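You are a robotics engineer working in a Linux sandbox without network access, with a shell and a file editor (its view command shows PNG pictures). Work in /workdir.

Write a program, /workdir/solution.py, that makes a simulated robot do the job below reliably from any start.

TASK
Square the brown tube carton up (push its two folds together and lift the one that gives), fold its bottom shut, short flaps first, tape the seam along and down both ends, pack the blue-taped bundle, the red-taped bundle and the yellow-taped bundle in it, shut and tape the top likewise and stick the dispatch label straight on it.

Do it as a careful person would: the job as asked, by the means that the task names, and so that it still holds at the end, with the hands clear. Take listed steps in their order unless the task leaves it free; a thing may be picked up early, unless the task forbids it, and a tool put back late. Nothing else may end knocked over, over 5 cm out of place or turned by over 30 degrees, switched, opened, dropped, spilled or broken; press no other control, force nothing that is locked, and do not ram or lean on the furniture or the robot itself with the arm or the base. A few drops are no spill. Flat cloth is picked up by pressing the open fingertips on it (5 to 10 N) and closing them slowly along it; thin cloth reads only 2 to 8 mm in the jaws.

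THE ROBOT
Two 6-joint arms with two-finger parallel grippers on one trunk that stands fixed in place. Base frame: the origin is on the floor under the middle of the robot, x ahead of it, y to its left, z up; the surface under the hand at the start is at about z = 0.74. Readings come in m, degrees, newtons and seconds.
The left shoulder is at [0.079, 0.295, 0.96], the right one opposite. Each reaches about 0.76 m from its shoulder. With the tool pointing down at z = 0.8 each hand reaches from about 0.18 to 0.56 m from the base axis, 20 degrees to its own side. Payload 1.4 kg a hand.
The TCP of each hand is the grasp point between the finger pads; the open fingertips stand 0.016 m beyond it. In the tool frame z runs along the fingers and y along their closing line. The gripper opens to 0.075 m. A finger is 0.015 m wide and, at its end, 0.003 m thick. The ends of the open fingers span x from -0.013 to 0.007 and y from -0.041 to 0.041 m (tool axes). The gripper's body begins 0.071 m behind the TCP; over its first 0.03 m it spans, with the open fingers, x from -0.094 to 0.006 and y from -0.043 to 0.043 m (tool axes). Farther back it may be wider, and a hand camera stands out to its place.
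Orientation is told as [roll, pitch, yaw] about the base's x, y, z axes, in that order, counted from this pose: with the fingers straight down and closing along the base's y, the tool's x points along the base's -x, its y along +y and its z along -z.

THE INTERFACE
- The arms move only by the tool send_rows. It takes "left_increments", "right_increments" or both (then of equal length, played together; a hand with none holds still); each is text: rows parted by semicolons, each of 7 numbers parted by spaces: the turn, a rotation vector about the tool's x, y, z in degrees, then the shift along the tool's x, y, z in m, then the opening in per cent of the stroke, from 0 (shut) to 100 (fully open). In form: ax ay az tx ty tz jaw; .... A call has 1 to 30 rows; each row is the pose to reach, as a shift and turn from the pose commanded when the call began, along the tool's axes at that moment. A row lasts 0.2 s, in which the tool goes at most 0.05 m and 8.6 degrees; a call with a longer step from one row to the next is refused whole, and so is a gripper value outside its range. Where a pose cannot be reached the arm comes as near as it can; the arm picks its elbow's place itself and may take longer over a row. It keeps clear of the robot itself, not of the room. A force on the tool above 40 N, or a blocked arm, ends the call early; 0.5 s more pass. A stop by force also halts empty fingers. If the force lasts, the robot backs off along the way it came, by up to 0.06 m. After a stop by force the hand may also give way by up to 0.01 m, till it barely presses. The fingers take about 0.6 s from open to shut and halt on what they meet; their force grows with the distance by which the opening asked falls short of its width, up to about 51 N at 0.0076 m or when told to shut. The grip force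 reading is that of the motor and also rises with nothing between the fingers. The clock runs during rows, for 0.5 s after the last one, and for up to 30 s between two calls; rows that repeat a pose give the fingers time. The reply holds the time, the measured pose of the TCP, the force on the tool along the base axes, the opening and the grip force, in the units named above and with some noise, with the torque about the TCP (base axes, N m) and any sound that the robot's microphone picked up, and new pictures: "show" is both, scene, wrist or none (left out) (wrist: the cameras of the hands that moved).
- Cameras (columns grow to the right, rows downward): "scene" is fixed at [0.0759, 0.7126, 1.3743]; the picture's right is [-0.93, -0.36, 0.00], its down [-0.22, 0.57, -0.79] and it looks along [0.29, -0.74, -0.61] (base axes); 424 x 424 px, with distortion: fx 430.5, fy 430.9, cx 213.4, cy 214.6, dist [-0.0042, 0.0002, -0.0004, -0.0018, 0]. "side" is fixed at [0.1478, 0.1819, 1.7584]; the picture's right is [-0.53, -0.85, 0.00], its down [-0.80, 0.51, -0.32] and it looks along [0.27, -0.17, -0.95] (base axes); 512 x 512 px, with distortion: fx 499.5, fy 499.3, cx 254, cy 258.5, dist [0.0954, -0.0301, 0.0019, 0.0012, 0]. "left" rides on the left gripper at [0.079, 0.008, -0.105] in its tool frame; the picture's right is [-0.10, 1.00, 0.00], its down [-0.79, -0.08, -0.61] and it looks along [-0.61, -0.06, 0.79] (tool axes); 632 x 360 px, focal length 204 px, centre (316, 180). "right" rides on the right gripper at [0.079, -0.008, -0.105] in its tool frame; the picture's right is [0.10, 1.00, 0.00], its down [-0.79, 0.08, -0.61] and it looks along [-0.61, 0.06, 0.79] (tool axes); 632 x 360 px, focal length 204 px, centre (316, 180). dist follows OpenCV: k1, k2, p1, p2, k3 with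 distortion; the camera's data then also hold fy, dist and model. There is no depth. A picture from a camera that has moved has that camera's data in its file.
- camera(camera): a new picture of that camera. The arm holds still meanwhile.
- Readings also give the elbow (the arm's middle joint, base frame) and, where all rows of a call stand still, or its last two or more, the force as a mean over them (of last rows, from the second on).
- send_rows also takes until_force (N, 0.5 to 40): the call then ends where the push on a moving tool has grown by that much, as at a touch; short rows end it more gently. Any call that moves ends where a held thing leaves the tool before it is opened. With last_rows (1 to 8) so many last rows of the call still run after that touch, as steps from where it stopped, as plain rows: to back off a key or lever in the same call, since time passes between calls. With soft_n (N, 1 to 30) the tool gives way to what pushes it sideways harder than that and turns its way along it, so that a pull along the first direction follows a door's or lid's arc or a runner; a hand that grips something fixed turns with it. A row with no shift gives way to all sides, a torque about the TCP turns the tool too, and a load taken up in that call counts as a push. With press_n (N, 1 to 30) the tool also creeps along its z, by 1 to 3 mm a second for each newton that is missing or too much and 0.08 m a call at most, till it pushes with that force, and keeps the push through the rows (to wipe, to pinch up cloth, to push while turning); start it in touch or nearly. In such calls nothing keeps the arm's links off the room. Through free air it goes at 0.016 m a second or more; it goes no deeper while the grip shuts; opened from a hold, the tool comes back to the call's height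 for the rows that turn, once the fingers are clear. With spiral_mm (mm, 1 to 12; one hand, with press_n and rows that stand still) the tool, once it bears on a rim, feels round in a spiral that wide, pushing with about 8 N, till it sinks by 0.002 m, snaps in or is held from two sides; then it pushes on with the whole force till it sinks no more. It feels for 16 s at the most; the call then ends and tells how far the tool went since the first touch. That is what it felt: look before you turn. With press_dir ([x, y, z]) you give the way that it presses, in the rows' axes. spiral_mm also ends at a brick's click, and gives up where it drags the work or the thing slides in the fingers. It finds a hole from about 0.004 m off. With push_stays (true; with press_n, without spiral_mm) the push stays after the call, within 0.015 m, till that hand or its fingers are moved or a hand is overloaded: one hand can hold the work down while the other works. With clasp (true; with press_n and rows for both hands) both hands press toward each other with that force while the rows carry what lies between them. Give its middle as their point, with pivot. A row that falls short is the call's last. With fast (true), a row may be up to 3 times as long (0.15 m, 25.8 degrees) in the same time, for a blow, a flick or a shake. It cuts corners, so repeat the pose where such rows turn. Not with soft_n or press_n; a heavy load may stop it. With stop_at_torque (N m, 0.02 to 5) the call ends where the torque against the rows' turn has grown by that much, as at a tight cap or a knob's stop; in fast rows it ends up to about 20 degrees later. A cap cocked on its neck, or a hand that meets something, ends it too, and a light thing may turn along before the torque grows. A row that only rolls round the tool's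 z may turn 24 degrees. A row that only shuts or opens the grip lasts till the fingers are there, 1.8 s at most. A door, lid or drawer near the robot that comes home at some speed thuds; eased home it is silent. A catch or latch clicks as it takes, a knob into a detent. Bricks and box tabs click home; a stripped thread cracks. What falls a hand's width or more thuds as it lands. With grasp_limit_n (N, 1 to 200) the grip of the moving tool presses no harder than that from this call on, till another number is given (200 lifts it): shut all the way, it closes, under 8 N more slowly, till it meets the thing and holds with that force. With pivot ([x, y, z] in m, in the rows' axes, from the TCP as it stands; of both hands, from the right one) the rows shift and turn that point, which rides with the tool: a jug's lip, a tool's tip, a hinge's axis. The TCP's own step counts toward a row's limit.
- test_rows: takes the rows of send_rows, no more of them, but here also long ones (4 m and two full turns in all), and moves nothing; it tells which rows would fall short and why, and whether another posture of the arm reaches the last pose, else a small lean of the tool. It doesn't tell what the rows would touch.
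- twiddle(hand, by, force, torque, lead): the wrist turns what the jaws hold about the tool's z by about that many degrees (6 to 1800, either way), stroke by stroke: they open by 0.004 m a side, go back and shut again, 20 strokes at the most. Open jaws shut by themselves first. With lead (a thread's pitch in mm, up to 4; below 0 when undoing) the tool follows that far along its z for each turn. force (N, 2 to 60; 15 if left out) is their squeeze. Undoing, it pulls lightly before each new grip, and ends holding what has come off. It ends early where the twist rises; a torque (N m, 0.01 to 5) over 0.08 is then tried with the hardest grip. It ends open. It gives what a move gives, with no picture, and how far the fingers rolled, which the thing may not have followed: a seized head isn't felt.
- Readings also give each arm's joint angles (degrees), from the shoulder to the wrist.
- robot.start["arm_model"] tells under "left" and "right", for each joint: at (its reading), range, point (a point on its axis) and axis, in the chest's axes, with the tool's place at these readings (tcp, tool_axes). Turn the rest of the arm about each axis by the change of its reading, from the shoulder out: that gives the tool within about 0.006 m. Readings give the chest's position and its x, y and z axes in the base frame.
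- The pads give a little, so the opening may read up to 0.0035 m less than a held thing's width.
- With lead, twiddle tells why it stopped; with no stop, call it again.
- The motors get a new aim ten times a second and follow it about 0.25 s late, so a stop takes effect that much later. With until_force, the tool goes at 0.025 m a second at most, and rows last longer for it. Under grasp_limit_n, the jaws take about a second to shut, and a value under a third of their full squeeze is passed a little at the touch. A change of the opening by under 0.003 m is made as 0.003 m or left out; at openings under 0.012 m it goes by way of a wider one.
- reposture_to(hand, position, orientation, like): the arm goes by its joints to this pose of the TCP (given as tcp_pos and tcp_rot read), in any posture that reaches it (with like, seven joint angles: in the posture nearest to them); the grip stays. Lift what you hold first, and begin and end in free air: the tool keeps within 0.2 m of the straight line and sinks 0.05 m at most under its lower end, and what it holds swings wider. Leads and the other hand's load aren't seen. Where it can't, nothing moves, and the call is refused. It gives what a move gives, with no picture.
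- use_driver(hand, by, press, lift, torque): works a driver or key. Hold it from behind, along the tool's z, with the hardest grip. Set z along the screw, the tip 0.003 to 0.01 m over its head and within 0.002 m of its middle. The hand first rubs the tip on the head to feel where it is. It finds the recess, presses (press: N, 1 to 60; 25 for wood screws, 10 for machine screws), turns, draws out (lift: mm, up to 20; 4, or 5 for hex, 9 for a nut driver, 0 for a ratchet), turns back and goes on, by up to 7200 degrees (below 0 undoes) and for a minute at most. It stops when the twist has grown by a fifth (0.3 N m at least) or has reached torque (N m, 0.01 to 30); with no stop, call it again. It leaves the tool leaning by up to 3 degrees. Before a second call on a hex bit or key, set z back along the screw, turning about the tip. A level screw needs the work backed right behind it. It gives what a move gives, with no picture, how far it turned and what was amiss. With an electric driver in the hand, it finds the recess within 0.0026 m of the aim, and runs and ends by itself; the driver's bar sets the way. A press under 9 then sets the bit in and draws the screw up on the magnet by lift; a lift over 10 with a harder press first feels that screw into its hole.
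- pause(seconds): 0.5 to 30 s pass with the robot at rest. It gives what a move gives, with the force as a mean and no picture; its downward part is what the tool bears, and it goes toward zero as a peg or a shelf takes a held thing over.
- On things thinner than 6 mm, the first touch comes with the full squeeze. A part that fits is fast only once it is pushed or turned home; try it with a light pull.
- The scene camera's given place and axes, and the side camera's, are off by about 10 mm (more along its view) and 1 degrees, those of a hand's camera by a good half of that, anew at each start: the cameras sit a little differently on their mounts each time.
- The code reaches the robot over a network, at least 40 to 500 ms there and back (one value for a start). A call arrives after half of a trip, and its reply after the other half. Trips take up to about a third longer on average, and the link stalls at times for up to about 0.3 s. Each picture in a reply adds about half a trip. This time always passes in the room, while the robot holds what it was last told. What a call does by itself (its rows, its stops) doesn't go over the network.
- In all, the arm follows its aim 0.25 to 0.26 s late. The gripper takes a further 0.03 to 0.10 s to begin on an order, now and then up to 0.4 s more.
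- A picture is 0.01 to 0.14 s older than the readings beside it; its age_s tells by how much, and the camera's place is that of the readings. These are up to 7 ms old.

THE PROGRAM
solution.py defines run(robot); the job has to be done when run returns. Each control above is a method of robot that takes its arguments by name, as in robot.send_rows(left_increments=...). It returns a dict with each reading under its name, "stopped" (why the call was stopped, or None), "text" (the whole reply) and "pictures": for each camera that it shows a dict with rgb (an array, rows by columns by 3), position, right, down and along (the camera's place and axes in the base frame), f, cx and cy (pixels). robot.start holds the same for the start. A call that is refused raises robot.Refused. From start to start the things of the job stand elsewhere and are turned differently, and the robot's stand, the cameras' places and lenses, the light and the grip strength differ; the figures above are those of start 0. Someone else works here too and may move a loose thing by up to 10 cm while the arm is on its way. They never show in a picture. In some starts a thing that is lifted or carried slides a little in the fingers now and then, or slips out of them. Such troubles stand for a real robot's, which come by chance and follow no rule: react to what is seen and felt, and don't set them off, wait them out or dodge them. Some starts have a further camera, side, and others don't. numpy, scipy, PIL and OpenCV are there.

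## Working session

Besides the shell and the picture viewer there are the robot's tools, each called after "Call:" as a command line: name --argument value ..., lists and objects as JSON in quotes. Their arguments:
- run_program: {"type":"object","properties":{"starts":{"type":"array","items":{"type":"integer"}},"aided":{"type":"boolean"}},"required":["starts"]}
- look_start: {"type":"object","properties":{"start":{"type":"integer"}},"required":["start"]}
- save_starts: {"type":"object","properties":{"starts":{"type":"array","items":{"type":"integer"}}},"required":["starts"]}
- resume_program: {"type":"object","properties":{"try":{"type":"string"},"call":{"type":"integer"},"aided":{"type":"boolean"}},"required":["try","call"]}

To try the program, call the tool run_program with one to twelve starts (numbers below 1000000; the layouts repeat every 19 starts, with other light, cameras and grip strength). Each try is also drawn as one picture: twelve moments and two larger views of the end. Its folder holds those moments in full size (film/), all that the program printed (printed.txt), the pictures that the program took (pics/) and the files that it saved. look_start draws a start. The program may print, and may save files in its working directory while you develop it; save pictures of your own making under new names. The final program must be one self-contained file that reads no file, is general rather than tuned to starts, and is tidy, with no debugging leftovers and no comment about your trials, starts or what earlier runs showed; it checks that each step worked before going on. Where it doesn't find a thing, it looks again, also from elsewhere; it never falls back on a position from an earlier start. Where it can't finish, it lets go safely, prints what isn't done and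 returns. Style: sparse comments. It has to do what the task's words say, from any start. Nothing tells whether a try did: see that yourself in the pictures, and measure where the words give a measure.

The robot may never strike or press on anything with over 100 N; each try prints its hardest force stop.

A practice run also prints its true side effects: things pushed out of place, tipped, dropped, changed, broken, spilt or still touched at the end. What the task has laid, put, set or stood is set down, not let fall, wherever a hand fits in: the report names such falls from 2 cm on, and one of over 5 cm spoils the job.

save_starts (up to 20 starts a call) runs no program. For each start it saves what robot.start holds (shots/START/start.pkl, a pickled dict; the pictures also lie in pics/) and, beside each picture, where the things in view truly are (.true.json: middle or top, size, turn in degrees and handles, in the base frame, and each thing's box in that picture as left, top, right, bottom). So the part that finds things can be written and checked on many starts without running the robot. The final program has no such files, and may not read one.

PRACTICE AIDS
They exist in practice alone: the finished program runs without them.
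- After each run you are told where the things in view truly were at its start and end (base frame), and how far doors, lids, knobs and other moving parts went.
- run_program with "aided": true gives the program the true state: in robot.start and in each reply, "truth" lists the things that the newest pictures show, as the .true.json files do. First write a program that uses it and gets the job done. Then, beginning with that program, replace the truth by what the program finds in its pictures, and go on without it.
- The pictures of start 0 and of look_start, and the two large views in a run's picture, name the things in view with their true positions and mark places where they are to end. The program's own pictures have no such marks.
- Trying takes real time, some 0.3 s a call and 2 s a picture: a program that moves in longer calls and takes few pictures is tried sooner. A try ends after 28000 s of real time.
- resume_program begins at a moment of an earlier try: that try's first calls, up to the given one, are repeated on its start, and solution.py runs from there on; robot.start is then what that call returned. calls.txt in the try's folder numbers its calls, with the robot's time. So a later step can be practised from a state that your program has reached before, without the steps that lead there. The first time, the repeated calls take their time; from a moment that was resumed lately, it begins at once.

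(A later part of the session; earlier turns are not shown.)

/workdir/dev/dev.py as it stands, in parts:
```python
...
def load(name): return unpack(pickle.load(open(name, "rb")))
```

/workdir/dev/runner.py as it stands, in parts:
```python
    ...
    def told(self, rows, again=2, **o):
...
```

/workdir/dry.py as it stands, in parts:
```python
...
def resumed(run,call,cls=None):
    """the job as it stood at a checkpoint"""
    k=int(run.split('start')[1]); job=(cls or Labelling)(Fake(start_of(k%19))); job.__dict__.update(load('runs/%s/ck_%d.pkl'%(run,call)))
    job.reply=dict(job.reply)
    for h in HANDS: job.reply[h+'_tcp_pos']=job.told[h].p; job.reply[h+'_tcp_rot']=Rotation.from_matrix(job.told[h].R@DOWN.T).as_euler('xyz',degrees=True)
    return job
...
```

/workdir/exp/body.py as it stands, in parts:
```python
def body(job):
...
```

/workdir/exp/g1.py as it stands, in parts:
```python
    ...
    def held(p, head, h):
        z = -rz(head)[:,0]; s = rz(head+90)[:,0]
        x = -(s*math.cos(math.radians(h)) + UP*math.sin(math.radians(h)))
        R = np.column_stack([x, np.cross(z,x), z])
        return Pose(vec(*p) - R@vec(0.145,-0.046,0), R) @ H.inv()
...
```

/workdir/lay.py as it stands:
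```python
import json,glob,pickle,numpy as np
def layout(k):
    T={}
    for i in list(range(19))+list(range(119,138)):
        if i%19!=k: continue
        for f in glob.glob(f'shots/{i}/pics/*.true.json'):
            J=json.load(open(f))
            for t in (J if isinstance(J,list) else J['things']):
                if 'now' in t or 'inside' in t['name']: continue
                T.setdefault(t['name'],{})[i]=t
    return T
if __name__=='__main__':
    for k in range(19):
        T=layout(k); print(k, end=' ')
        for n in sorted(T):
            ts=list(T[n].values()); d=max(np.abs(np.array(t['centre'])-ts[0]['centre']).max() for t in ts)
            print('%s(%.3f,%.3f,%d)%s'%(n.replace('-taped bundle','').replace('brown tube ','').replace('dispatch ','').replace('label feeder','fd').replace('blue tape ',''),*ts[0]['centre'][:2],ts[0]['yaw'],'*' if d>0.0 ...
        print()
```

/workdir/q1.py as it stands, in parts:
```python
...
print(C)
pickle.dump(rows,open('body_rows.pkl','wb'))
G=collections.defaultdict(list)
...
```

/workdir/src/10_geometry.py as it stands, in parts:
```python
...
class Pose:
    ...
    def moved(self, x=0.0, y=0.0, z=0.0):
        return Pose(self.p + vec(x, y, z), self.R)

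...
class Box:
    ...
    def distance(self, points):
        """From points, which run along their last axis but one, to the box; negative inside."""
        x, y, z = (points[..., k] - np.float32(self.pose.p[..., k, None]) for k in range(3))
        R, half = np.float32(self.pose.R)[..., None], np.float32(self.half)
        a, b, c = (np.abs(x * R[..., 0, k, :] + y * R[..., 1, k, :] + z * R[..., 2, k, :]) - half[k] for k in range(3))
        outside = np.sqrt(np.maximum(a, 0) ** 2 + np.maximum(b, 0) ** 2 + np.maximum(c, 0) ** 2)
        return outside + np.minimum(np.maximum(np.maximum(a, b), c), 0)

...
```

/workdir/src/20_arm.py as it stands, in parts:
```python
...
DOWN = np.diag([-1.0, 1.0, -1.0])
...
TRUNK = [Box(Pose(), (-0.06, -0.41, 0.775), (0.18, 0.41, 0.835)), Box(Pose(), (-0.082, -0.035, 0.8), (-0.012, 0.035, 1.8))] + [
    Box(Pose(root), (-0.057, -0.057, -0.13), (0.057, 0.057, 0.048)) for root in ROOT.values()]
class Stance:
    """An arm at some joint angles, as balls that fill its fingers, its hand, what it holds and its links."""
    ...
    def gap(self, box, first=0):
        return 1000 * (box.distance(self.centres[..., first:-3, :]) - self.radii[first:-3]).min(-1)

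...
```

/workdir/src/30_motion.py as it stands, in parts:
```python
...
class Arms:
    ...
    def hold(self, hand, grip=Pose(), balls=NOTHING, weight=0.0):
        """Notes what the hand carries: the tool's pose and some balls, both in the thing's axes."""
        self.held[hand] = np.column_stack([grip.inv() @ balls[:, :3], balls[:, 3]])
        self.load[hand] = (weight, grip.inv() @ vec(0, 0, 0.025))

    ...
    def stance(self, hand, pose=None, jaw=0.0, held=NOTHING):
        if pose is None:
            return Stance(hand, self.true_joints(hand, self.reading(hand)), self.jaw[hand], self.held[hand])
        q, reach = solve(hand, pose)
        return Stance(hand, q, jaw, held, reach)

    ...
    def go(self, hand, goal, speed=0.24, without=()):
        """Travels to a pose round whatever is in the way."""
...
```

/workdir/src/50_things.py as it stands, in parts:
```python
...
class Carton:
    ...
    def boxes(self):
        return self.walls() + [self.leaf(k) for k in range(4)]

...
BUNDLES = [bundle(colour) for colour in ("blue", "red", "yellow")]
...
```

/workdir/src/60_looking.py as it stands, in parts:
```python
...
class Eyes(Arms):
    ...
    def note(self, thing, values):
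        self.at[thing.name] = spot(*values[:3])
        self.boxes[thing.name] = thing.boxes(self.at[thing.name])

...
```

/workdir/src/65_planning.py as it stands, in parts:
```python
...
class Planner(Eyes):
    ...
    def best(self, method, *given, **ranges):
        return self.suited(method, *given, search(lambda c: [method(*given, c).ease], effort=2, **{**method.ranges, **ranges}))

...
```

```bash
cd /workdir && cat > q3.py <<'EOF'
from dry import *
import pickle
import matplotlib; matplotlib.use('Agg'); import matplotlib.pyplot as plt
rows=pickle.load(open('body_rows.pkl','rb'))
P=[]
for hand,q,jaw,hit in rows:
    s=Stance(hand,q,100); d=np.array([b.distance(s.centres[:-3])-s.radii[:-3] for b in TRUNK]); i,j=np.unravel_index(d.argmin(),d.shape)
    if i==0: P.append((*s.centres[j],s.radii[j],1000*d.min(),hit,j))
P=np.array(P); f,a=plt.subplots(1,3,figsize=(16,5)); h=P[:,5]>0
for ax,(u,v) in zip(a,((0,2),(1,0))):
    sc=ax.scatter(P[h,u],P[h,v],c=P[h,4],cmap='jet'); ax.scatter(P[~h,u],P[~h,v],c='k',marker='x')
plt.colorbar(sc); a[2].scatter(P[h,6],P[h,4]); plt.savefig('v/body.png',dpi=70)
EOF
./py q3.py 2>&1 | tail -3
```

```text
    import matplotlib; matplotlib.use('Agg'); import matplotlib.pyplot as plt
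    ^^^^^^^^^^^^^^^^^
ModuleNotFoundError: No module named 'matplotlib'
```

```bash
cd /workdir && sed -i '/matplotlib/d; /^P=np.array/,$d' q3.py && cat >> q3.py <<'EOF'
P=np.array(P); P=P[P[:,5]>0]
top=P[(P[:,0]<0.175)]; top=top[np.argsort(top[:,1])]
print('above (y,x,gap,ball):',' '.join('(%.2f %.2f %.0f b%d)'%(p[1],p[0],p[4],p[6]) for p in top))
fr=P[(P[:,2]<0.835)&(P[:,0]>0.175)]; fr=fr[np.argsort(fr[:,2])]
print('front (z,y,gap,ball):',' '.join('(%.2f %.2f %.0f b%d)'%(p[2],p[1],p[4],p[6]) for p in fr))
EOF
./py q3.py
```

```text
above (y,x,gap,ball): (-0.41 0.17 -12 b0) (-0.39 0.17 -15 b20) (-0.37 0.17 -19 b6) (-0.34 0.17 -18 b5) (-0.34 0.17 -21 b7) (-0.30 0.17 -17 b4) (-0.28 0.17 5 b6) (-0.27 0.17 6 b6) (-0.26 0.17 -18 b10) (-0.24 0.17 -16 b0) (-0.24 0.17 -6 b0) (-0.24 0.17 -14 b0) (-0.21 0.17 11 b20) (-0.21 0.17 -22 b20) (-0.21 0.17 -5 b6) (-0.20 0.17 -17 b0) (-0.19 0.17 -14 b11) (-0.18 0.17 -19 b5) (-0.17 0.16 24 b5) (-0.16 0.17 -6 b6) (-0.16 0.17 -4 b6) (-0.16 0.14 27 b5) (-0.15 0.17 -16 b0) (-0.13 0.17 -12 b6) (-0.11 0.14 23 b6) (-0.11 0.17 17 b11) (-0.11 0.09 12 b20) (-0.08 0.16 21 b0) (-0.08 0.17 -17 b0) (-0.08 0.16 27 b11) (-0.07 0.08 11 b20) (-0.06 0.17 -5 b0) (-0.04 0.17 8 b6) (-0.04 0.17 4 b6) (-0.03 0.17 20 b5) (-0.03 0.15 27 b5) (-0.02 0.17 -13 b0) (-0.02 0.14 25 b5) (-0.01 0.11 28 b0) (-0.01 0.10 25 b20) (-0.01 0.13 24 b6) (-0.00 0.14 20 b20) (0.01 0.13 28 b0) (0.02 0.17 -15 b0) (0.02 0.15 28 b11) (0.04 0.12 28 b11) (0.05 0.15 26 b11) (0.06 0.11 15 b20) (0.07 0.17 -21 b19) (0.09 0.17 19 b3) (0.09 0.16 23 b6) (0.09 0.17 18 b20) (0.09 0.15 28 b0) (0.10 0.12 29 b0) (0.11 0.17 4 b6) (0.12 0.17 -13 b20) (0.13 0.13 27 b5) (0.13 0.17 -18 b1) (0.15 0.17 9 b6) (0.15 0.17 13 b20) (0.17 0.17 10 b5) (0.18 0.17 -26 b20) (0.18 0.17 -4 b20) (0.19 0.17 3 b5) (0.21 0.17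 3 b0) (0.26 0.17 -21 b9) (0.27 0.17 -26 b20) (0.28 0.17 21 b5) (0.34 0.17 5 b0) (0.36 0.17 1 b0)
front (z,y,gap,ball): (0.76 0.17 15 b20) (0.77 0.19 2 b4) (0.77 -0.35 -12 b20) (0.77 -0.25 -15 b20) (0.77 -0.19 -22 b22) (0.78 0.06 -9 b19) (0.78 -0.36 -18 b3) (0.79 -0.21 -18 b10) (0.79 -0.14 -20 b20) (0.80 -0.32 -16 b5) (0.80 -0.05 -12 b4) (0.80 -0.34 -9 b4) (0.80 -0.16 -10 b19) (0.81 -0.29 -13 b5) (0.81 -0.18 -21 b21) (0.81 -0.37 -15 b5) (0.81 -0.39 -10 b4) (0.81 -0.13 -6 b6) (0.81 0.15 -20 b21) (0.81 -0.21 -4 b21) (0.82 -0.19 -2 b20) (0.82 -0.29 -20 b20) (0.83 -0.15 -12 b6) (0.83 0.22 -11 b11) (0.83 -0.23 -23 b20) (0.83 -0.33 -16 b5) (0.83 -0.17 -12 b20) (0.83 -0.01 -2 b6) (0.83 -0.18 -9 b3) (0.83 0.25 -10 b3) (0.83 0.19 -14 b20) (0.83 -0.07 -12 b1) (0.83 0.04 2 b0) (0.83 0.32 -20 b20) (0.83 -0.34 -13 b10) (0.83 -0.42 2 b7) (0.83 -0.29 -12 b5) (0.83 0.33 -18 b20)
```

```bash
cd /workdir && ./rg 142_start66 440 468 230 | head -c 6000; cat src/90_packing.py | sed -n 1,150p
```

```text
 440 R[315 -13 892.6] f[0.1 -0. -0.6] r1 w37.6 ft1
 441 R[315 -43 931.6] f[-0. -0.6 2.1] r3 w37.6 
 444 inspect True C(0.389 0.023 88.8) c90 f[2 7 2 -4] share [0.78] n 382 true(0.315 0.028 0.792 89.0)
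 444 == pack
 444 plan hauling 49 [lean=69.2 along=0.0899] 0.2s
 444 plan hauling 52 [lean=70.8 along=0.0917] 0.1s
 444 plan hauling 50 [lean=70.7 along=0.0916] 0.1s
 444 plan hauling 51 [lean=71.4 along=0.092] 0.2s
 444 plan packing 8 [lean=20 near_tilt=9.13 far_tilt=-18 middle_tilt=-2.88] 0.2s
 444 PUT_IN blue bundle 0 t=803
 444 plan taking 28 [facing=0 lean=0] 0.0s
 444 plan taking 28 [facing=0 lean=0] 0.0s
 446 L[274 402 985.0] f[-0.1 -0.1 0.9] r0 w60.0 
 450 check blue bundle True (0.392 0.498 -21.6) true(0.397 0.498 0.758 -111.0)
 451 L[393 498 760.8] f[-0.1 0.2 -1.7] r1 w60.0 
 452 L[392 499 750.6] f[-0.1 0.1 -1.3] r1 w60.0 
 453 L[392 498 748.5] f[-0.1 0.1 -0.5] r1 w38.4 
 454 L[393 498 776.6] f[0.1 -0.1 0.1] r6 w38.4 b(398 500 784 -111)
 455 grip blue bundle [-2. 0.5 -0.3 -0. -2.3 0.1] share 0.67 n 58 est [0.395 0.497 0.784] true(0.398 0.500 0.784 -111.0) tilt 0
 455 plan packing 8 [lean=20 near_tilt=9.13 far_tilt=-18 middle_tilt=-2.88] 0.2s
 <456 heard: thud | stopped in row 20 (left hand): the held thing left the tool
 456 SLID blue bundle [-6. 4. 9.] w38.4 -> [82. -37. 254.] w0.0
 456 TROUBLE in move: a move was cut short (stopped in row 20 (left hand): the hel
 456 FREE_HANDS t=825
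 468 locate None C(0.392 0.023 88.5) c90 f[4 2 3 6] share [0.92, 0.92, 0.87, 0.81, 0.69, 0.59, 0.6] n 414 true(0.315 0.028 0.792 89.0)
 468 plan hauling 12 [lean=74 along=0.088] 0.2s
 468 plan hauling 12 [lean=74 along=0.088] 0.2s
 468 plan hauling 12 [lean=74 along=0.088] 0.2s
 468 plan hauling 12 [lean=74 along=0.088] 0.2s
 468 plan packing 9 [lean=20 near_tilt=7.13 far_tilt=-18.5 middle_tilt=-4.34] 0.2s
 468 PUT_IN blue bundle 0 t=833
 468 plan taking -12 [facing=-0.121 lean=0] 0.0s
 468 PARK blue bundle t=833
 468 plan taking -11 [facing=-1 lean=3.03] 0.0s
 468 plan taking -11 [facing=-1 lean=3.03] 0.0s
 468 TROUBLE in stand_by: there is no room for the arms
 468 FREE_HANDS t=833


# ---------------------------------------------------------------- turning the carton over

class Turning(Taping):
    @plan(swing=(-20, 10, 50), left_lean=(50, 65, 78), camera=EITHER, right_lean=(40, 55, 68))
    def toppling(self, carton, c):
        foot = carton.wall(3).along(CARD / 2, 0, -carton.height)

        def left(angle, height, out=0.0):
            return with_point(TIP, foot.turned(ry(angle)) @ vec(out, 0, height), foot.R @ aim(180 + c.swing, c.left_lean, 90 * sign(c.camera)))

        def right(angle, out=0.0):
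            return with_point(TIP, foot.turned(ry(angle)) @ vec(-0.167 - out, 0, 0.155), foot.R @ ry(0.3 * angle) @ aim(0, c.right_lean))

        lying = Lying(carton.at.turned(rz(180)).along(y=0.2), 90, OPEN, True)
        lefts = left(column(0, 20, 45, 80, 82), column(0.045, 0.045, 0.15, 0.155, 0.24), column(0.03, 0, 0, 0, 0))
        ease = least(self.ease(self.stance("left", lefts), self.stance("right", right(column(0, 20, 45, 45, 45), column(0.03, 0, 0, 0, 0)), 90)),
                     self.room(Box(foot, (-0.17, -0.125, 0), (0.185, 0.125, 0.17))), self.room(Box(foot, (-0.1, -0.125, 0.1), (0.12, 0.125, 0.25))),
                     self.support(Box(foot, (0, -0.11, 0), (0.185, 0.11, 0))) + 5)
        return SimpleNamespace(ease=ease, left=left, right=right, lying=lying, ready={"left": (left(0, 0.045, 0.03), 0), "right": (right(0, 0.03), 90)})

    def topple(self):
        """The right hand tips the carton over; the left first stops its foot, then catches it and lets it down."""
        m, upright = self.prepare(self.toppling), self.carton
        first = vec(0, 5, 10, 15, 20)
        self.move(0.05, left=m.left(0, 0.045, 0.003), right=m.right(0, 0.004))
        self.move(0.05, left=m.left(first, 0.045), right=m.right(first))
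        self.move(0.12, left=[m.left(20, 0.045, 0.02), m.left(45, 0.15)])
        self.move(0.05, right=m.right(vec(25, 30, 35, 40, 45)))
        self.move(0.06, left=[m.left(vec(55, 65), 0.15), m.left(vec(72, 80), 0.155), m.left(82, 0.24)])
        self.place(m.lying)
        self.review(HANDS, upright)

    def lay_down(self):
        def uses(carton):
            return [(self.toppling, carton), (self.grasping, Lying(carton.at.turned(rz(180)).along(y=0.2), 90, OPEN, True), "right")]

        if self.well_placed(uses, 10, self.sliding, self.slide, x=(0.3, 0.43, 0.6), y=(-0.32, -0.13, 0.1), yaw=(140, 178, 215)):
            self.topple()

    def turn_over(self):
        self.persist(lambda: isinstance(self.carton, Lying), self.lay_down)


# ---------------------------------------------------------------- packing

# The hand's way in: its place along the carton, its height over the table, and its shares of the lean and of the way to a slot.
WAY_IN = np.array([(-0.015, 0.265, 1, 0), (-0.015, 0.225, 1, 0), (0.004, 0.215, 0.75, 0), (0.002, 0.185, 0, 0), (0, 0.13, 0, 0),
                   (0, 0.09, 0, 0.46), (0, 0.055, 0, 1), (0, 0.036, 0, 1)])


class Packing(Turning):
    @plan(lean=(10, 20, 24), near_tilt=(3, 10, 17, 1), far_tilt=(-26, -18, -12, 1), middle_tilt=(-14, -2, 6, 1))
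    def packing(self, carton, c):
        slots = (0.041, c.near_tilt), (-0.047, c.far_tilt), (-0.003, c.middle_tilt)

        def put(slot, along, height, leant, aside):
            across, tilt = slots[slot]
            return carton.at @ Pose(vec(along, aside * across, height), rx(aside * tilt) @ aim(180, leant * c.lean))

        above = self.stance("left", put(0, *WAY_IN[[0, 2, 3]].T[..., None]))
        inside = [self.stance("left", put(slot, *WAY_IN[6:].T[..., None])) for slot in range(3)]
        ease = least(*map(self.ease, [above, *inside]), *[15 + arm.gap(carton.leaf(k), FINGERS) for arm in inside for k in range(4)])
        return SimpleNamespace(ease=ease, put=put, ready={"left": (put(0, *WAY_IN[0]), 0)})

    def put_in(self, bundle, slot):
        if self.best(self.taking, self.at[bundle.name], bundle, lean=(0, 0, 0)).ease < 5:
            self.park(bundle)
        self.lift(bundle, self.taking, bundle, lean=(0, 0, 0))
        m, meant = self.prepare(self.packing), self.grips[bundle.name]
        self.check_grip(bundle)
        way = (m.put(slot, *WAY_IN.T) @ meant.inv() @ self.grips[bundle.name]).listed()
        self.move(0.06, left=way[:-1])
        self.set_down(bundle, way[-1], 62)
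        self.at[bundle.name] = spot(*way[-1].p[:2], self.carton.at.yaw)
        self.move(0.1, left=[way[-1].along(z=-0.04), m.put(slot, 0, vec(0.14, 0.2, 0.245), vec(0, 0.25, 0.75), 0)])

    def lies_inside(self, bundle):
        return self.carton.bulk().distance(self.at[bundle.name].p[None] + 0.03 * UP) < -0.01

    def shows_inside(self, bundle):
        points = self.carton.at @ vec(*np.meshgrid(np.arange(-0.1, 0.1, 0.005), np.arange(-0.075, 0.076, 0.005)), 0.035)
        return (evidence(self.shoot("left"), bundle.in_shade, points) > 0.3).sum() > 6

    def confirm_packed(self, bundle):
        if not self.shows_inside(bundle):
            self.peer("left", self.carton.at.p, slope=(70, 85, 89), distance=(0.26, 0.32, 0.45), avoid=self.wary(0.03))
            if not self.shows_inside(bundle):
                self.look_for(bundle)
        if not self.lies_inside(bundle):
            raise Trouble("the %s is not in the carton" % bundle.name)
        self.boxes.pop(bundle.name, None)
        self.packed.append(bundle.name)

    def advance_packing(self, bundle, slot):
        if self.lies_inside(bundle):
            self.confirm_packed(bundle)
        elif self.stands_well(lambda carton: [(self.packing, carton)], 3, **FOLDING_SPOTS):
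            self.put_in(bundle, slot)

    def pack(self):
        self.packed = []
        for slot, bundle in enumerate(BUNDLES):
            self.persist(lambda: bundle.name in self.packed, lambda: self.advance_packing(bundle, slot))


# ---------------------------------------------------------------- labelling

LABEL_BALLS = np.array([(x, y, LABEL_HEIGHT - 0.008 - 0.35 * (x + 0.045), 0.016) for x in (-0.02, 0.01, 0.04) for y in (-0.024, 0, 0.024)])
NIPPED = vec(0.012 - LABEL_HALF[0], 0, 0)


class Labelling(Packing):
    @plan(swing=(-35, 0, 35, 8), lean=(58, 70, 80), camera=EITHER, end=EITHER, along=(-0.04, 0, 0.04, 8), pad_yaw=(-180, 0, 180, 0), pad_lean=(5, 35, 65))
    def labelling(self, carton, hand, c):
        place = carton.frame @ Pose(vec(c.along, 0.038, CARD / 2), rz(90 + 90 * sign(c.end)))

        def grip(lean, ahead=0.0, up=0.0):
            return with_point(TIP, NIPPED + vec(ahead, 0, up), aim(c.swing, lean, 90 * sign(c.camera)))

        def taken(back=0.0, up=0.0):
            return self.at[LABEL.name] @ grip(c.lean, -back, LABEL_HEIGHT + up)

        def laid(ahead, up, slid=Pose()):
            return place @ slid.inv() @ grip(c.lean - 5, ahead - 0.005, up)

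        def pad(up):
            return place @ with_point(TIP, vec(0.025, 0, up), aim(c.pad_yaw, c.pad_lean))

        taking = self.stance(hand, taken(column(0.035, 0, 0.04), column(0.01, 0, 0.07)), 35)
        laying = self.stance(hand, laid(column(0.02, 0, -0.04), column(0.09, 0.006, 0.025)))
        ease = least(self.ease(taking, avoid=[carton.bulk()], without=[LABEL.name]), 10 + laying.gap(carton.bulk(), FINGERS),
                     self.ease(laying, self.stance(OTHER[hand], pad(column(0.11, 0, 0)), 30)))
        return SimpleNamespace(ease=ease, grip=grip, taken=taken, laid=laid, pad=pad, place=place, ready={hand: (taken(0.035, 0.01), 35)})

    def label_shows(self, views, at):
        """The fit of a label that lies flat at about this pose, or None."""
        fit = adjust(lambda v: LABEL.shapes(at @ spot(*v, z=-LABEL_HEIGHT)), (0, 0, 0), (0.01, 0.01, 5), views, (20, 10, 5, 3))
        return fit if fit.share > 0.5 and fit.matched > 20 else None

    def label_in_hand(self, hand, flat):
        """How the drooping label is shifted and turned in the fingers."""
        def sheet(v):
            at = flat @ spot(*v[:3], z=0) @ Pose(NIPPED, ry(v[3]) @ rx(v[4]))
            edges = [at @ vec(x, vec(-1, 1) * LABEL_HALF[1], -v[5] * x * x) for x in np.linspace(-0.012, 0.102, 4)]
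            return [("white", [np.vstack(pair) for pair in zip(edges, edges[1:])])]

        other = OTHER[hand]
        self.peer(other, flat.p, slope=(45, 70, 89), distance=(0.17, 0.22, 0.4), avoid=self.wary(0.03))
```

```bash
cd /workdir && grep -H "SLID" runs/1[2-4]*/log.txt | sed 's/runs\///; s/\/log.txt://; s/  */ /g' | cut -c1-130 | head -40; cat src/50_things.py | sed -n 1,138p | grep -n -E "BUNDLE|squeeze|class Thing|GUN =" | cut -c1-260; ls runs/142_start66/film; sed -n 452,460p runs/142_start66/calls.txt
```

```text
123_start0 110 SLIDE (0.333 0.187 -94.5) t=168
123_start0 125 SLIDE (0.333 0.190 -94.5) t=205
123_start0 138 SLIDE (0.331 0.192 -93.8) t=227
123_start0 151 SLIDE (0.333 0.190 -94.6) t=250
123_start0 210 SLIDE (0.332 0.191 -94.5) t=342
123_start0 259 SLIDE (0.333 0.190 -93.9) t=436
123_start0 301 SLIDE (0.368 0.140 -90.0) t=529
123_start0 315 SLIDE (0.334 0.189 -94.7) t=554
123_start0 328 SLIDE (0.335 0.185 -94.8) t=579
123_start0 341 SLIDE (0.333 0.184 -94.7) t=603
123_start0 694 SLID blue bundle [ 9. -18. 8.] w38.3 -> [ 3. -11. 14.] w46.1
123_start0 749 SLID red bundle [-14. 18. 9.] w38.0 -> [ 6. -4. 10.] w46.1
123_start0 775 SLID yellow bundle [ 12. -19. 7.] w38.3 -> [ 6. -9. 9.] w46.1
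123_start10 109 SLIDE (0.341 0.197 -93.2) t=172
123_start10 174 SLIDE (0.347 0.157 -93.4) t=304
123_start10 184 SLIDE (0.347 0.157 -93.4) t=342
123_start10 200 SLIDE (0.349 0.157 -93.7) t=373
123_start10 213 SLIDE (0.341 0.193 -93.3) t=401
123_start10 274 SLIDE (0.346 0.155 -93.4) t=506
123_start10 284 SLIDE (0.347 0.151 -93.3) t=545
123_start10 300 SLIDE (0.350 0.155 -92.9) t=575
123_start10 313 SLIDE (0.341 0.198 -92.5) t=603
123_start10 349 SLIDE (0.344 0.134 -93.3) t=666
123_start10 363 SLIDE (0.340 0.197 -93.2) t=694
123_start10 402 SLIDE (0.345 0.138 -93.5) t=760
123_start10 416 SLIDE (0.340 0.196 -93.0) t=788
123_start10 453 SLIDE (0.345 0.139 -93.6) t=853
123_start10 467 SLIDE (0.343 0.194 -92.9) t=881
123_start10 503 SLIDE (0.344 0.136 -93.6) t=944
123_start10 517 SLIDE (0.342 0.194 -93.2) t=971
123_start10 563 SLIDE (0.346 0.136 -93.5) t=1042
123_start10 577 SLIDE (0.339 0.197 -93.3) t=1070
123_start10 614 SLIDE (0.346 0.137 -93.3) t=1134
123_start10 628 SLIDE (0.339 0.194 -93.4) t=1162
123_start10 953 SLID blue bundle [ 6. -10. 9.] w38.4 -> [-3. 14. 12.] w46.2
123_start10 979 SLID red bundle [ 6. -10. 9.] w38.4 -> [ 0. 18. 13.] w46.2
123_start101005 SLID yellow bundle [-11. 9. 9.] w38.4 -> [-3. 14. 8.] w46.2
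123_start11 121 SLIDE (0.473 0.128 -79.2) t=178
123_start11 136 SLIDE (0.476 0.072 -86.8) t=211
123_start13 110 SLIDE (0.343 0.093 -88.7) t=173
90:BAND, BUNDLE_HALF = 0.062, vec(0.11, 0.019, 0.0175)
96:        hand="left", jaw=80, squeeze=40, leeway=0.006, widths=(0.029, 0.047), weight=4.0,
97:        balls=np.array([(x, 0, BUNDLE_HALF[2], 0.02) for x in np.linspace(-0.095, 0.095, 7)]),
101:        boxes=lambda at: [Box(at.along(z=BUNDLE_HALF[2]), -BUNDLE_HALF, BUNDLE_HALF)])
104:BUNDLES = [bundle(colour) for colour in ("blue", "red", "yellow")]
108:GUN = SimpleNamespace(
110:    hand="right", jaw=70, squeeze=200, leeway=0.009, widths=(0.017, 0.026), weight=4.9,
00_0s.png
01_88s.png
02_148s.png
03_303s.png
04_400s.png
05_494s.png
06_552s.png
07_718s.png
08_749s.png
09_812s.png
10_841s.png
11_862s.png
452 815.6 s send_rows
453 817.6 s send_rows
454 819.1 s send_rows
455 819.2 s camera
456 824.8 s send_rows
457 825.6 s reposture_to
458 826.5 s reposture_to
459 828.1 s send_rows
460 828.2 s camera
```

```bash
cd /workdir && grep -H "SLID [a-z]" runs/1[0-4]*/log.txt | grep -v -E "w4[56]\.[0-9]$" | sed 's/runs\///; s/\/log.txt://; s/  */ /g' | cut -c1-130 | head -20; grep -l "thud" runs/1[0-4]*/log.txt | tr '\n' ' '; cat > q1.py <<'EOF'
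from dry import *
job=resumed('142_start66',444)
b=BUNDLES[0]; job.note(b,(0.392,0.498,-21.6))
m=job.best(job.taking,job.at[b.name],b,lean=(0,0,0)); job.hold('left',m.grip,b.balls,b.weight); del job.boxes[b.name]
P=(job.at[b.name]@m.grip).moved(z=0.025); job.told['left']=P
job.reply['left_tcp_pos']=P.p; job.reply['left_tcp_rot']=Rotation.from_matrix(P.R@DOWN.T).as_euler('xyz',degrees=True); job.adrift=set(); job.jaw['left']=0
mm=job.best(job.packing,job.carton)
def send(rows,**k):
    for i,(p,j) in enumerate(rows['left']):
        s=job.stance('left',p,0,job.held['left']); print(i+1,p.p.round(3),p.R[:,2].round(2),p.R[:,0].round(2),s.q.round(),{n:int(min(s.gap(x) for x in g)) for n,g in job.boxes.items() if min(s.gap(x) for x in g)<60})
job.send=send
job.go('left',mm.ready['left'][0])
EOF
./py q1.py
```

```text
105_start0 65 SLID yellow bundle [12. 4. 7.] w38.3 -> [ 8. -18. 7.] w38.3
105_start0 68 SLID yellow bundle [ 8. -18. 7.] w38.3 -> [ 9. -18. 6.] w60.3
105_start0 84 SLID red bundle [12. 1. 8.] w38.3 -> [ 8. -17. 8.] w38.3
105_start0 87 SLID red bundle [ 8. -17. 8.] w38.3 -> [ 9. -19. 8.] w60.3
105_start0 109 SLID blue bundle [8. 3. 9.] w38.3 -> [ 8. 3. 11.] w60.3
105_start0 133 SLID blue bundle [9. 4. 9.] w38.3 -> [-11. 15. 8.] w38.3
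105_start0 136 SLID blue bundle [-11. 15. 8.] w38.3 -> [-11. 14. 8.] w60.3
105_start1 66 SLID yellow bundle [-8. -5. 8.] w38.4 -> [-7. 4. 11.] w60.2
105_start1 86 SLID red bundle [-9. -0. 8.] w38.4 -> [ 1. -5. 7.] w60.4
105_start1 103 SLID blue bundle [-9. 0. 8.] w38.4 -> [ 3. -5. 8.] w38.4
105_start1 106 SLID blue bundle [ 3. -5. 8.] w38.4 -> [ 2. -5. 8.] w60.3
105_start10 62 SLID yellow bundle [ -6. -13. 8.] w38.4 -> [-13. 8. 10.] w38.4
105_start10 65 SLID yellow bundle [-13. 8. 10.] w38.4 -> [-12. 8. 7.] w60.5
105_start10 82 SLID red bundle [-16. -1. 9.] w38.4 -> [ 6. -10. 15.] w38.4
105_start10 85 SLID red bundle [ 6. -10. 15.] w38.4 -> [ 6. -11. 11.] w60.2
105_start10 248 SLID tape gun [-74. 12. 5.] w21.8 -> [-75. 13. 5.] w52.9
105_start10 297 SLID tape gun [ 73. -14. -0.] w21.8 -> [ 78. -15. -1.] w52.9
105_start17 68 SLID yellow bundle [-1. 2. 9.] w38.4 -> [-4. 1. 11.] w60.2
105_start17 87 SLID red bundle [0. 0. 9.] w38.4 -> [-2. -4. 9.] w60.2
105_start17 109 SLID blue bundle [1. 0. 8.] w38.4 -> [ 0. -1. 7.] w60.2
runs/104_start17/log.txt runs/123_start3/log.txt runs/135_start30/log.txt runs/136_start22/log.txt runs/142_start66/log.txt 1 [0.411 0.485 0.814] [ 0.04  0.02 -1.  ] [-0.91  0.41 -0.02] [23. 39. 90. 48.  0. 47.] {'red bundle': 50}
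2 [0.427 0.468 0.825] [ 0.05  0.02 -1.  ] [-0.89  0.46 -0.04] [20. 39. 88. 50.  0. 47.] {'red bundle': 59}
3 [0.442 0.449 0.836] [ 0.07  0.02 -1.  ] [-0.86  0.5  -0.05] [17. 38. 86. 51.  0. 47.] {}
4 [0.455 0.429 0.847] [ 0.09  0.02 -1.  ] [-0.84  0.54 -0.07] [14. 38. 84. 52. -0. 47.] {}
5 [0.466 0.409 0.858] [ 0.11  0.02 -0.99] [-0.81  0.58 -0.08] [11. 37. 83. 54. -0. 46.] {}
6 [0.477 0.387 0.869] [ 0.13  0.01 -0.99] [-0.78  0.62 -0.1 ] [ 8. 37. 81. 55. -0. 46.] {}
7 [0.485 0.365 0.881] [ 0.15  0.   -0.99] [-0.74  0.66 -0.11] [ 5. 36. 79. 56. -0. 46.] {}
8 [0.492 0.341 0.892] [ 0.17 -0.01 -0.99] [-0.71  0.7  -0.13] [ 2. 36. 77. 57. -1. 46.] {}
9 [0.498 0.318 0.904] [ 0.19 -0.02 -0.98] [-0.67  0.73 -0.14] [-1. 35. 75. 59. -1. 45.] {}
10 [0.501 0.294 0.916] [ 0.2  -0.03 -0.98] [-0.63  0.76 -0.16] [-5. 35. 74. 60. -1. 45.] {}
11 [0.503 0.269 0.928] [ 0.22 -0.05 -0.97] [-0.59  0.79 -0.17] [-8. 34. 72. 61. -1. 45.] {}
12 [0.503 0.245 0.939] [ 0.23 -0.06 -0.97] [-0.55  0.82 -0.18] [-11.  34.  70.  63.  -1.  45.] {}
13 [0.501 0.22  0.951] [ 0.24 -0.08 -0.97] [-0.5   0.84 -0.2 ] [-14.  33.  68.  64.  -1.  44.] {'carton': 49}
14 [0.497 0.196 0.963] [ 0.26 -0.1  -0.96] [-0.46  0.86 -0.21] [-17.  32.  67.  65.  -1.  44.] {'carton': 38}
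15 [0.492 0.172 0.975] [ 0.27 -0.12 -0.96] [-0.41  0.88 -0.23] [-20.  32.  65.  66.  -2.  44.] {'carton': 34}
16 [0.485 0.148 0.987] [ 0.27 -0.15 -0.95] [-0.36  0.9  -0.24] [-23.  31.  63.  68.  -2.  44.] {'carton': 34}
17 [0.476 0.125 0.999] [ 0.28 -0.17 -0.94] [-0.31  0.91 -0.26] [-26.  31.  61.  69.  -2.  43.] {'carton': 38}
18 [0.476 0.125 0.999] [ 0.28 -0.17 -0.94] [-0.31  0.91 -0.26] [-26.  31.  61.  69.  -2.  43.] {'carton': 38}
19 [0.466 0.103 0.999] [ 0.24 -0.21 -0.95] [-0.26  0.93 -0.27] [-28.  32.  59.  71.  -4.  44.] {'carton': 33}
20 [0.453 0.082 1.002] [ 0.21 -0.24 -0.95] [-0.2   0.94 -0.28] [-31.  32.  58.  72.  -6.  45.] {'carton': 30}
21 [0.439 0.061 1.007] [ 0.17 -0.28 -0.95] [-0.15  0.94 -0.3 ] [-33.  33.  56.  74.  -8.  45.] {'carton': 27}
22 [0.424 0.042 1.012] [ 0.13 -0.31 -0.94] [-0.1   0.94 -0.32] [-36.  33.  54.  76. -10.  46.] {'carton': 33}
23 [0.408 0.023 1.017] [ 0.09 -0.33 -0.94] [-0.05  0.94 -0.34] [-38.  33.  53.  78. -12.  46.] {'carton': 43}
24 [0.39  0.005 1.022] [ 0.05 -0.36 -0.93] [-0.    0.93 -0.36] [-41.  33.  51.  79. -14.  47.] {'carton': 57}
```

```bash
cd /workdir && for r in 104_start17 123_start3 135_start30 136_start22; do echo $r; grep -B2 -A3 "thud" runs/$r/log.txt | cut -c1-170 | sed 's/  */ /g' | head -8; done; grep -H "SLID [a-z]" runs/1[34]*/log.txt | grep -v -E "w4[56]\.[0-9]$" | sed 's/runs\///; s/\/log.txt://; s/  */ /g' | cut -c1-130 | head -20; grep -H "has slid\|slipped out" runs/1[2-4]*/log.txt | cut -c1-140 | head
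```

```text
104_start17
 338 plan wielding 68 [lean=-5.35] 0.0s
 338 plan wielding 68 [lean=-5.35] 0.0s
 <340 send_rows> heard: thud
 340 R[323 -138 1091.8] f[-0.5 -1.3 3.1] w52.8 gun(322 -201 796 85) car(449 -70 871 -27) ft-1
 385 TROUBLE in check: the tape gun is nowhere to be seen
 385 FREE_HANDS t=629
123_start3
 145 R[488 88 852.6] f[-0.4 7.4 -2.4] w0.0 car(483 165 763 -77) lt2 lw112
 146 L[424 371 747.6] f[-0.2 -0.1 1. ] w0.0 car(464 249 756 -77) lw82
 <147 send_rows> heard: thud
 149 R[496 88 952.2] f[-1.1 -2.1 2.4] w0.0 car(423 348 742 -69) lt0 lw49
 153 inspect False L(0.478 0.162 -75.5) c88 f[-2 -2 0 1] share [0.11] n 85 true(0.423 0.348 0.742 -69.0)
 171 locate None L(0.413 0.349 -68.5) c50 f[ 2 0 1 -3] share [0.04, 0.03, 0.04, 0.29, 0.29, 0.29, 0.92, 0.29] n 627 true(0.423 0.348 0.742 -69.0)
135_start30
 778 FREE_HANDS t=1406
 780 L[363 19 1012.5] f[-1.3 1.3 2.3] r1 w26.3 
 <782 send_rows> heard: snap, thud
 782 R[398 -72 1200.1] f[-0.3 -0.3 -0.7] r3 w21.8 gun(402 -121 1154 -51) car(55 -485 166 -44)
 785 R[635 -235 764.5] f[ 0.2 0.3 -2.6] r5 w21.8 gun(636 -189 780 63)
 786 R[637 -235 756.8] f[-0.4 -0.3 -2.7] r10 w21.8 gun(639 -188 776 64)
136_start22
 577 FREE_HANDS t=1001
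 579 L[461 26 932.6] f[0.1 0.5 0.5] r1 w29.6 b(354 -33 751 -168) car(326 -32 775 104) r(427 -17 767 -168) y(390 -25 759 -168)
 <580 send_rows> heard: thud, thud, thud
 580 L[452 70 976.8] f[-0.4 0.8 0.2] r3 w29.6 gun(596 -166 769 70) b(308 -46 55 94) car(509 -29 141 -35) r(323 -133 45 89) y(293 -85 51 94)
 <581 reposture_to> heard: thud
 599 TROUBLE in locate: the carton cannot be made out
 599 FREE_HANDS t=1044
 619 TROUBLE in locate: the carton cannot be made out
135_start19 555 SLID blue bundle [17. 5. 8.] w37.8 -> [ 4. -8. 17.] w35.3
142_start66 456 SLID blue bundle [-6. 4. 9.] w38.4 -> [ 82. -37. 254.] w0.0
runs/123_start0/log.txt: 708  TROUBLE in check_grip: the red bundle has slid in the fingers
runs/123_start11/log.txt:  84  TROUBLE in check_grip: the blue bundle has slid in the fingers
runs/135_start28/log.txt: 837  TROUBLE in check_grip: the tape gun has slid in the fingers
runs/135_start31/log.txt: 420  TROUBLE in check_grip: the blue bundle has slid in the fingers
runs/136_start24/log.txt: 494  TROUBLE in check_grip: the blue bundle has slid in the fingers
runs/141_start52/log.txt:  77  TROUBLE in check_grip: the red bundle has slid in the fingers
```

```bash
cd /workdir && python3 th.py 142 | cut -c1-260 | head -40; ./rg 142_start59 84 101 200 | head -20
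```

```text
55@293 BU(0.455 -0.080 151.6) sg-10 H15/15 y5 rr >21 r y2 H13/13 r y-2 r r y1 H-0/10 r rr y12 r r H16/16 y11 r y14 r r y11 s True
55@653 up(0.444 -0.090 144.6) sg+5 H16/15 r y-8 r r y-6 H14/13 r y-5 r r y-8 H-1/9 r rr y-5 r r H14/14 y-3 r y-1 r rsr y-4 s True
58@355 BU(0.408 -0.063 151.3) sg-6 H18/19 y4 r r y4 H14/13 r r y0 r r y1 H0/2 rr rr y7 r r H16/15 y9 r y12 r y7 s True
58@678 up(0.381 -0.227 123.9) sg-2 H15/17 r y0 r r y2 H13/14 r y4 r r y4 H-1/11 r rr y4 r r H12/13 y5 r y11 r r y9 srsr s True
60@372 BU(0.445 0.089 163.8) sg-4 H15/15 y2 r >5 r y1 >4 H13/13 sr r y-3 r r y0 H-1/7 r rr y5 rr H17/17 y1 r r y-2 r r y-3 s False
60@460 BU(0.445 0.091 163.9) sg-4 H16/15 y1 r >7 r y-3 >6 H12/12 sr y-7 r rr y-3 r H-2/4 rr rr y4 rr H17/17 y3 r r y1 r r y-1 s False
60@544 BU(0.444 0.090 163.5) sg-5 H15/14 y1 r >19 r y-3 H4/6 srr y-11 r r y-4 H-1/7 r rr y4 r r H16/16 y3 r r y1 r r y-1 s False
60@644 BU(0.429 0.093 162.5) sg-4 H16/14 y-3 >11 r y-2 >8 s >3 >5 r y-10 >8 s y5 y5 >8 r >8 y2 T s >5 False
60@704 BU(0.420 0.093 160.7) sg-4 H17/16 y-1 r >4 r y2 H14/14 >4 r y-9 r r y-1 r H-1/5 rr rr y3 r >7 r >7 r H20/20 y4 r y2 r r y0 s True
65@313 BU(0.411 -0.009 146.9) sg-7 H19/18 r y3 r r y4 H14/15 r y2 r r y2 H-0/5 rr rr y2 r r H16/17 y1 r y6 r r y3 s True
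65@683 up(0.416 -0.006 151.4) sg+3 H16/16 r y-7 r r y-4 H14/13 r y-6 r r y-6 H-1/3 r rr y-14 r r H15/16 y-14 r y-9 r rsr y-13 s True
66@335 BU(0.455 -0.102 148.9) sg+4 H14/14 r y-3 >18 r r y-1 H13/12 r y-5 r r y-5 r H0/7 r rr y-5 r r H14/16 y-6 r y4 r r y-5 s True
67@297 BU(0.364 -0.167 124.8) sg+4 H19/18 r y1 r r y5 H14/13 r y1 r r y-2 H-0/8 rr rr y-2 rr r H13/13 y-6 r y-4 r r y-5 s True
67@638 up(0.336 -0.167 112.7) sg+8 H15/17 r y-6 r r y-3 H14/14 r y-1 r r y-7 H0/7 rr r y-15 H4/4 y-14 s r y-5 >16 rr y-10 s False
67@727 up(0.340 -0.182 112.0) sg+9 H15/13 r y-4 r r y-1 H14/14 r y1 r r y-5 H-0/5 rr rr y-15 H4/5 y-15 y-11 s y-13 False
67@814 up(0.341 -0.181 112.0) sg-2 H14/14 r y5 r r y8 H14/14 r y8 r r y3 H-0/5 rr rr y-4 r r H4/4 y-5 r y-3 r r y-2 s True
68@327 BU(0.472 -0.003 158.4) sg-7 H14/15 r y0 >5 r y2 >8 H13/12 sr y-1 r r y2 H-1/7 r rr y4 r >8 >8 r H15/17 y1 r y4 r r y1 s False
68@415 BU(0.472 -0.003 158.6) sg-6 H14/14 r y0 >6 r y1 >7 H12/13 sr y0 r r y1 H-0/5 r rr y2 r >9 >9 r H17/16 y2 r y4 r r y-1 s False
68@499 BU(0.470 -0.003 158.6) sg-8 H14/14 r y2 >5 >7 r y-2 >7 H12/12 sr y1 r r y4 H-2/3 r rr y6 r >7 >7 r H15/17 y4 r y8 r r y2 s False
68@599 BU(0.465 -0.001 158.4) sg-6 H15/14 r y6 >46 r y7 H4/5 r y5 r r y6 H-1/8 rr r y1 >4 rr >4 >6 r H15/18 y4 r y6 r r y0 s True
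68@905 up(0.495 0.050 161.5) sg-7 H14/15 r y3 r r y4 H12/12 r y2 r r y3 H-1/7 rr rr y3 r r H14/15 y1 r y0 r r y-4 s True
70@290 BU(0.383 -0.163 143.9) sg-4 H18/17 y1 r r y4 H14/14 r y0 r r y4 H0/10 r rr y8 r r H16/16 y-1 r y1 r r y1 s True
70@593 up(0.377 -0.195 124.9) sg-1 H15/14 r y4 r r y3 H14/13 r y4 r r y1 H-0/8 rr rr y-2 rr r H13/14 y-3 r y2 r rsr y1 s True
 84 check red bundle True (0.346 0.622 -66.8) true(0.360 0.609 0.758 -157.0)
 84 PARK blue bundle t=126
 84 plan taking 7 [facing=0.589 lean=49.3] 0.0s
 84 plan taking 7 [facing=0.589 lean=49.3] 0.0s
 92 check blue bundle False (0.615 -0.205 -45.0) true(0.552 -0.114 0.758 7.0)
 92 plan taking -41 [facing=0.589 lean=55] 0.0s
 92 TROUBLE in stand_by: there is no room for the arms
 92 FREE_HANDS t=136
 100 locate None L(0.400 -0.228 -89.6) c2 f[-2 -1 2 2] share [0.97, 0.44, 0.54, 0.97, 0.97] n 685 true(0.389 -0.237 0.742 -90.0)
 100 PARK blue bundle t=147
 100 plan taking -41 [facing=0.109 lean=55] 0.1s
 100 == square_up
 100 OPEN_UP t=147
 100 plan squaring -26 [left_tilt=0.054 left_camera=-0.714 right_tilt=21.8 right_camera=0.548 lean=27.6] 0.5s
 100 plan cracking -25 [end=-0.364 pin_at=-0.0378 pin_turn=36 pin_tilt=8.16 camera=-0.837 swing=0.373 lean=43.9] 0.9s
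 100 plan grasping 29 [facing=0.732 lean=-11.3 along=0.0387 bend=16.3 slant=1.31] 0.1s
 100 spot (0.345 0.090 -87.3) 12 12.6s
 100 SLIDE (0.345 0.090 -87.3) t=147
 100 plan sliding 29 [left_along=-0.00832 left_yaw=-51.2 left_lean=20.4 right_along=-0.00084 right_yaw=42.8 right_lean=15.3] 0.6s
 101 L[333 -180 927.7] f[-0. 0.3 0.2] r1 w0.0 
```

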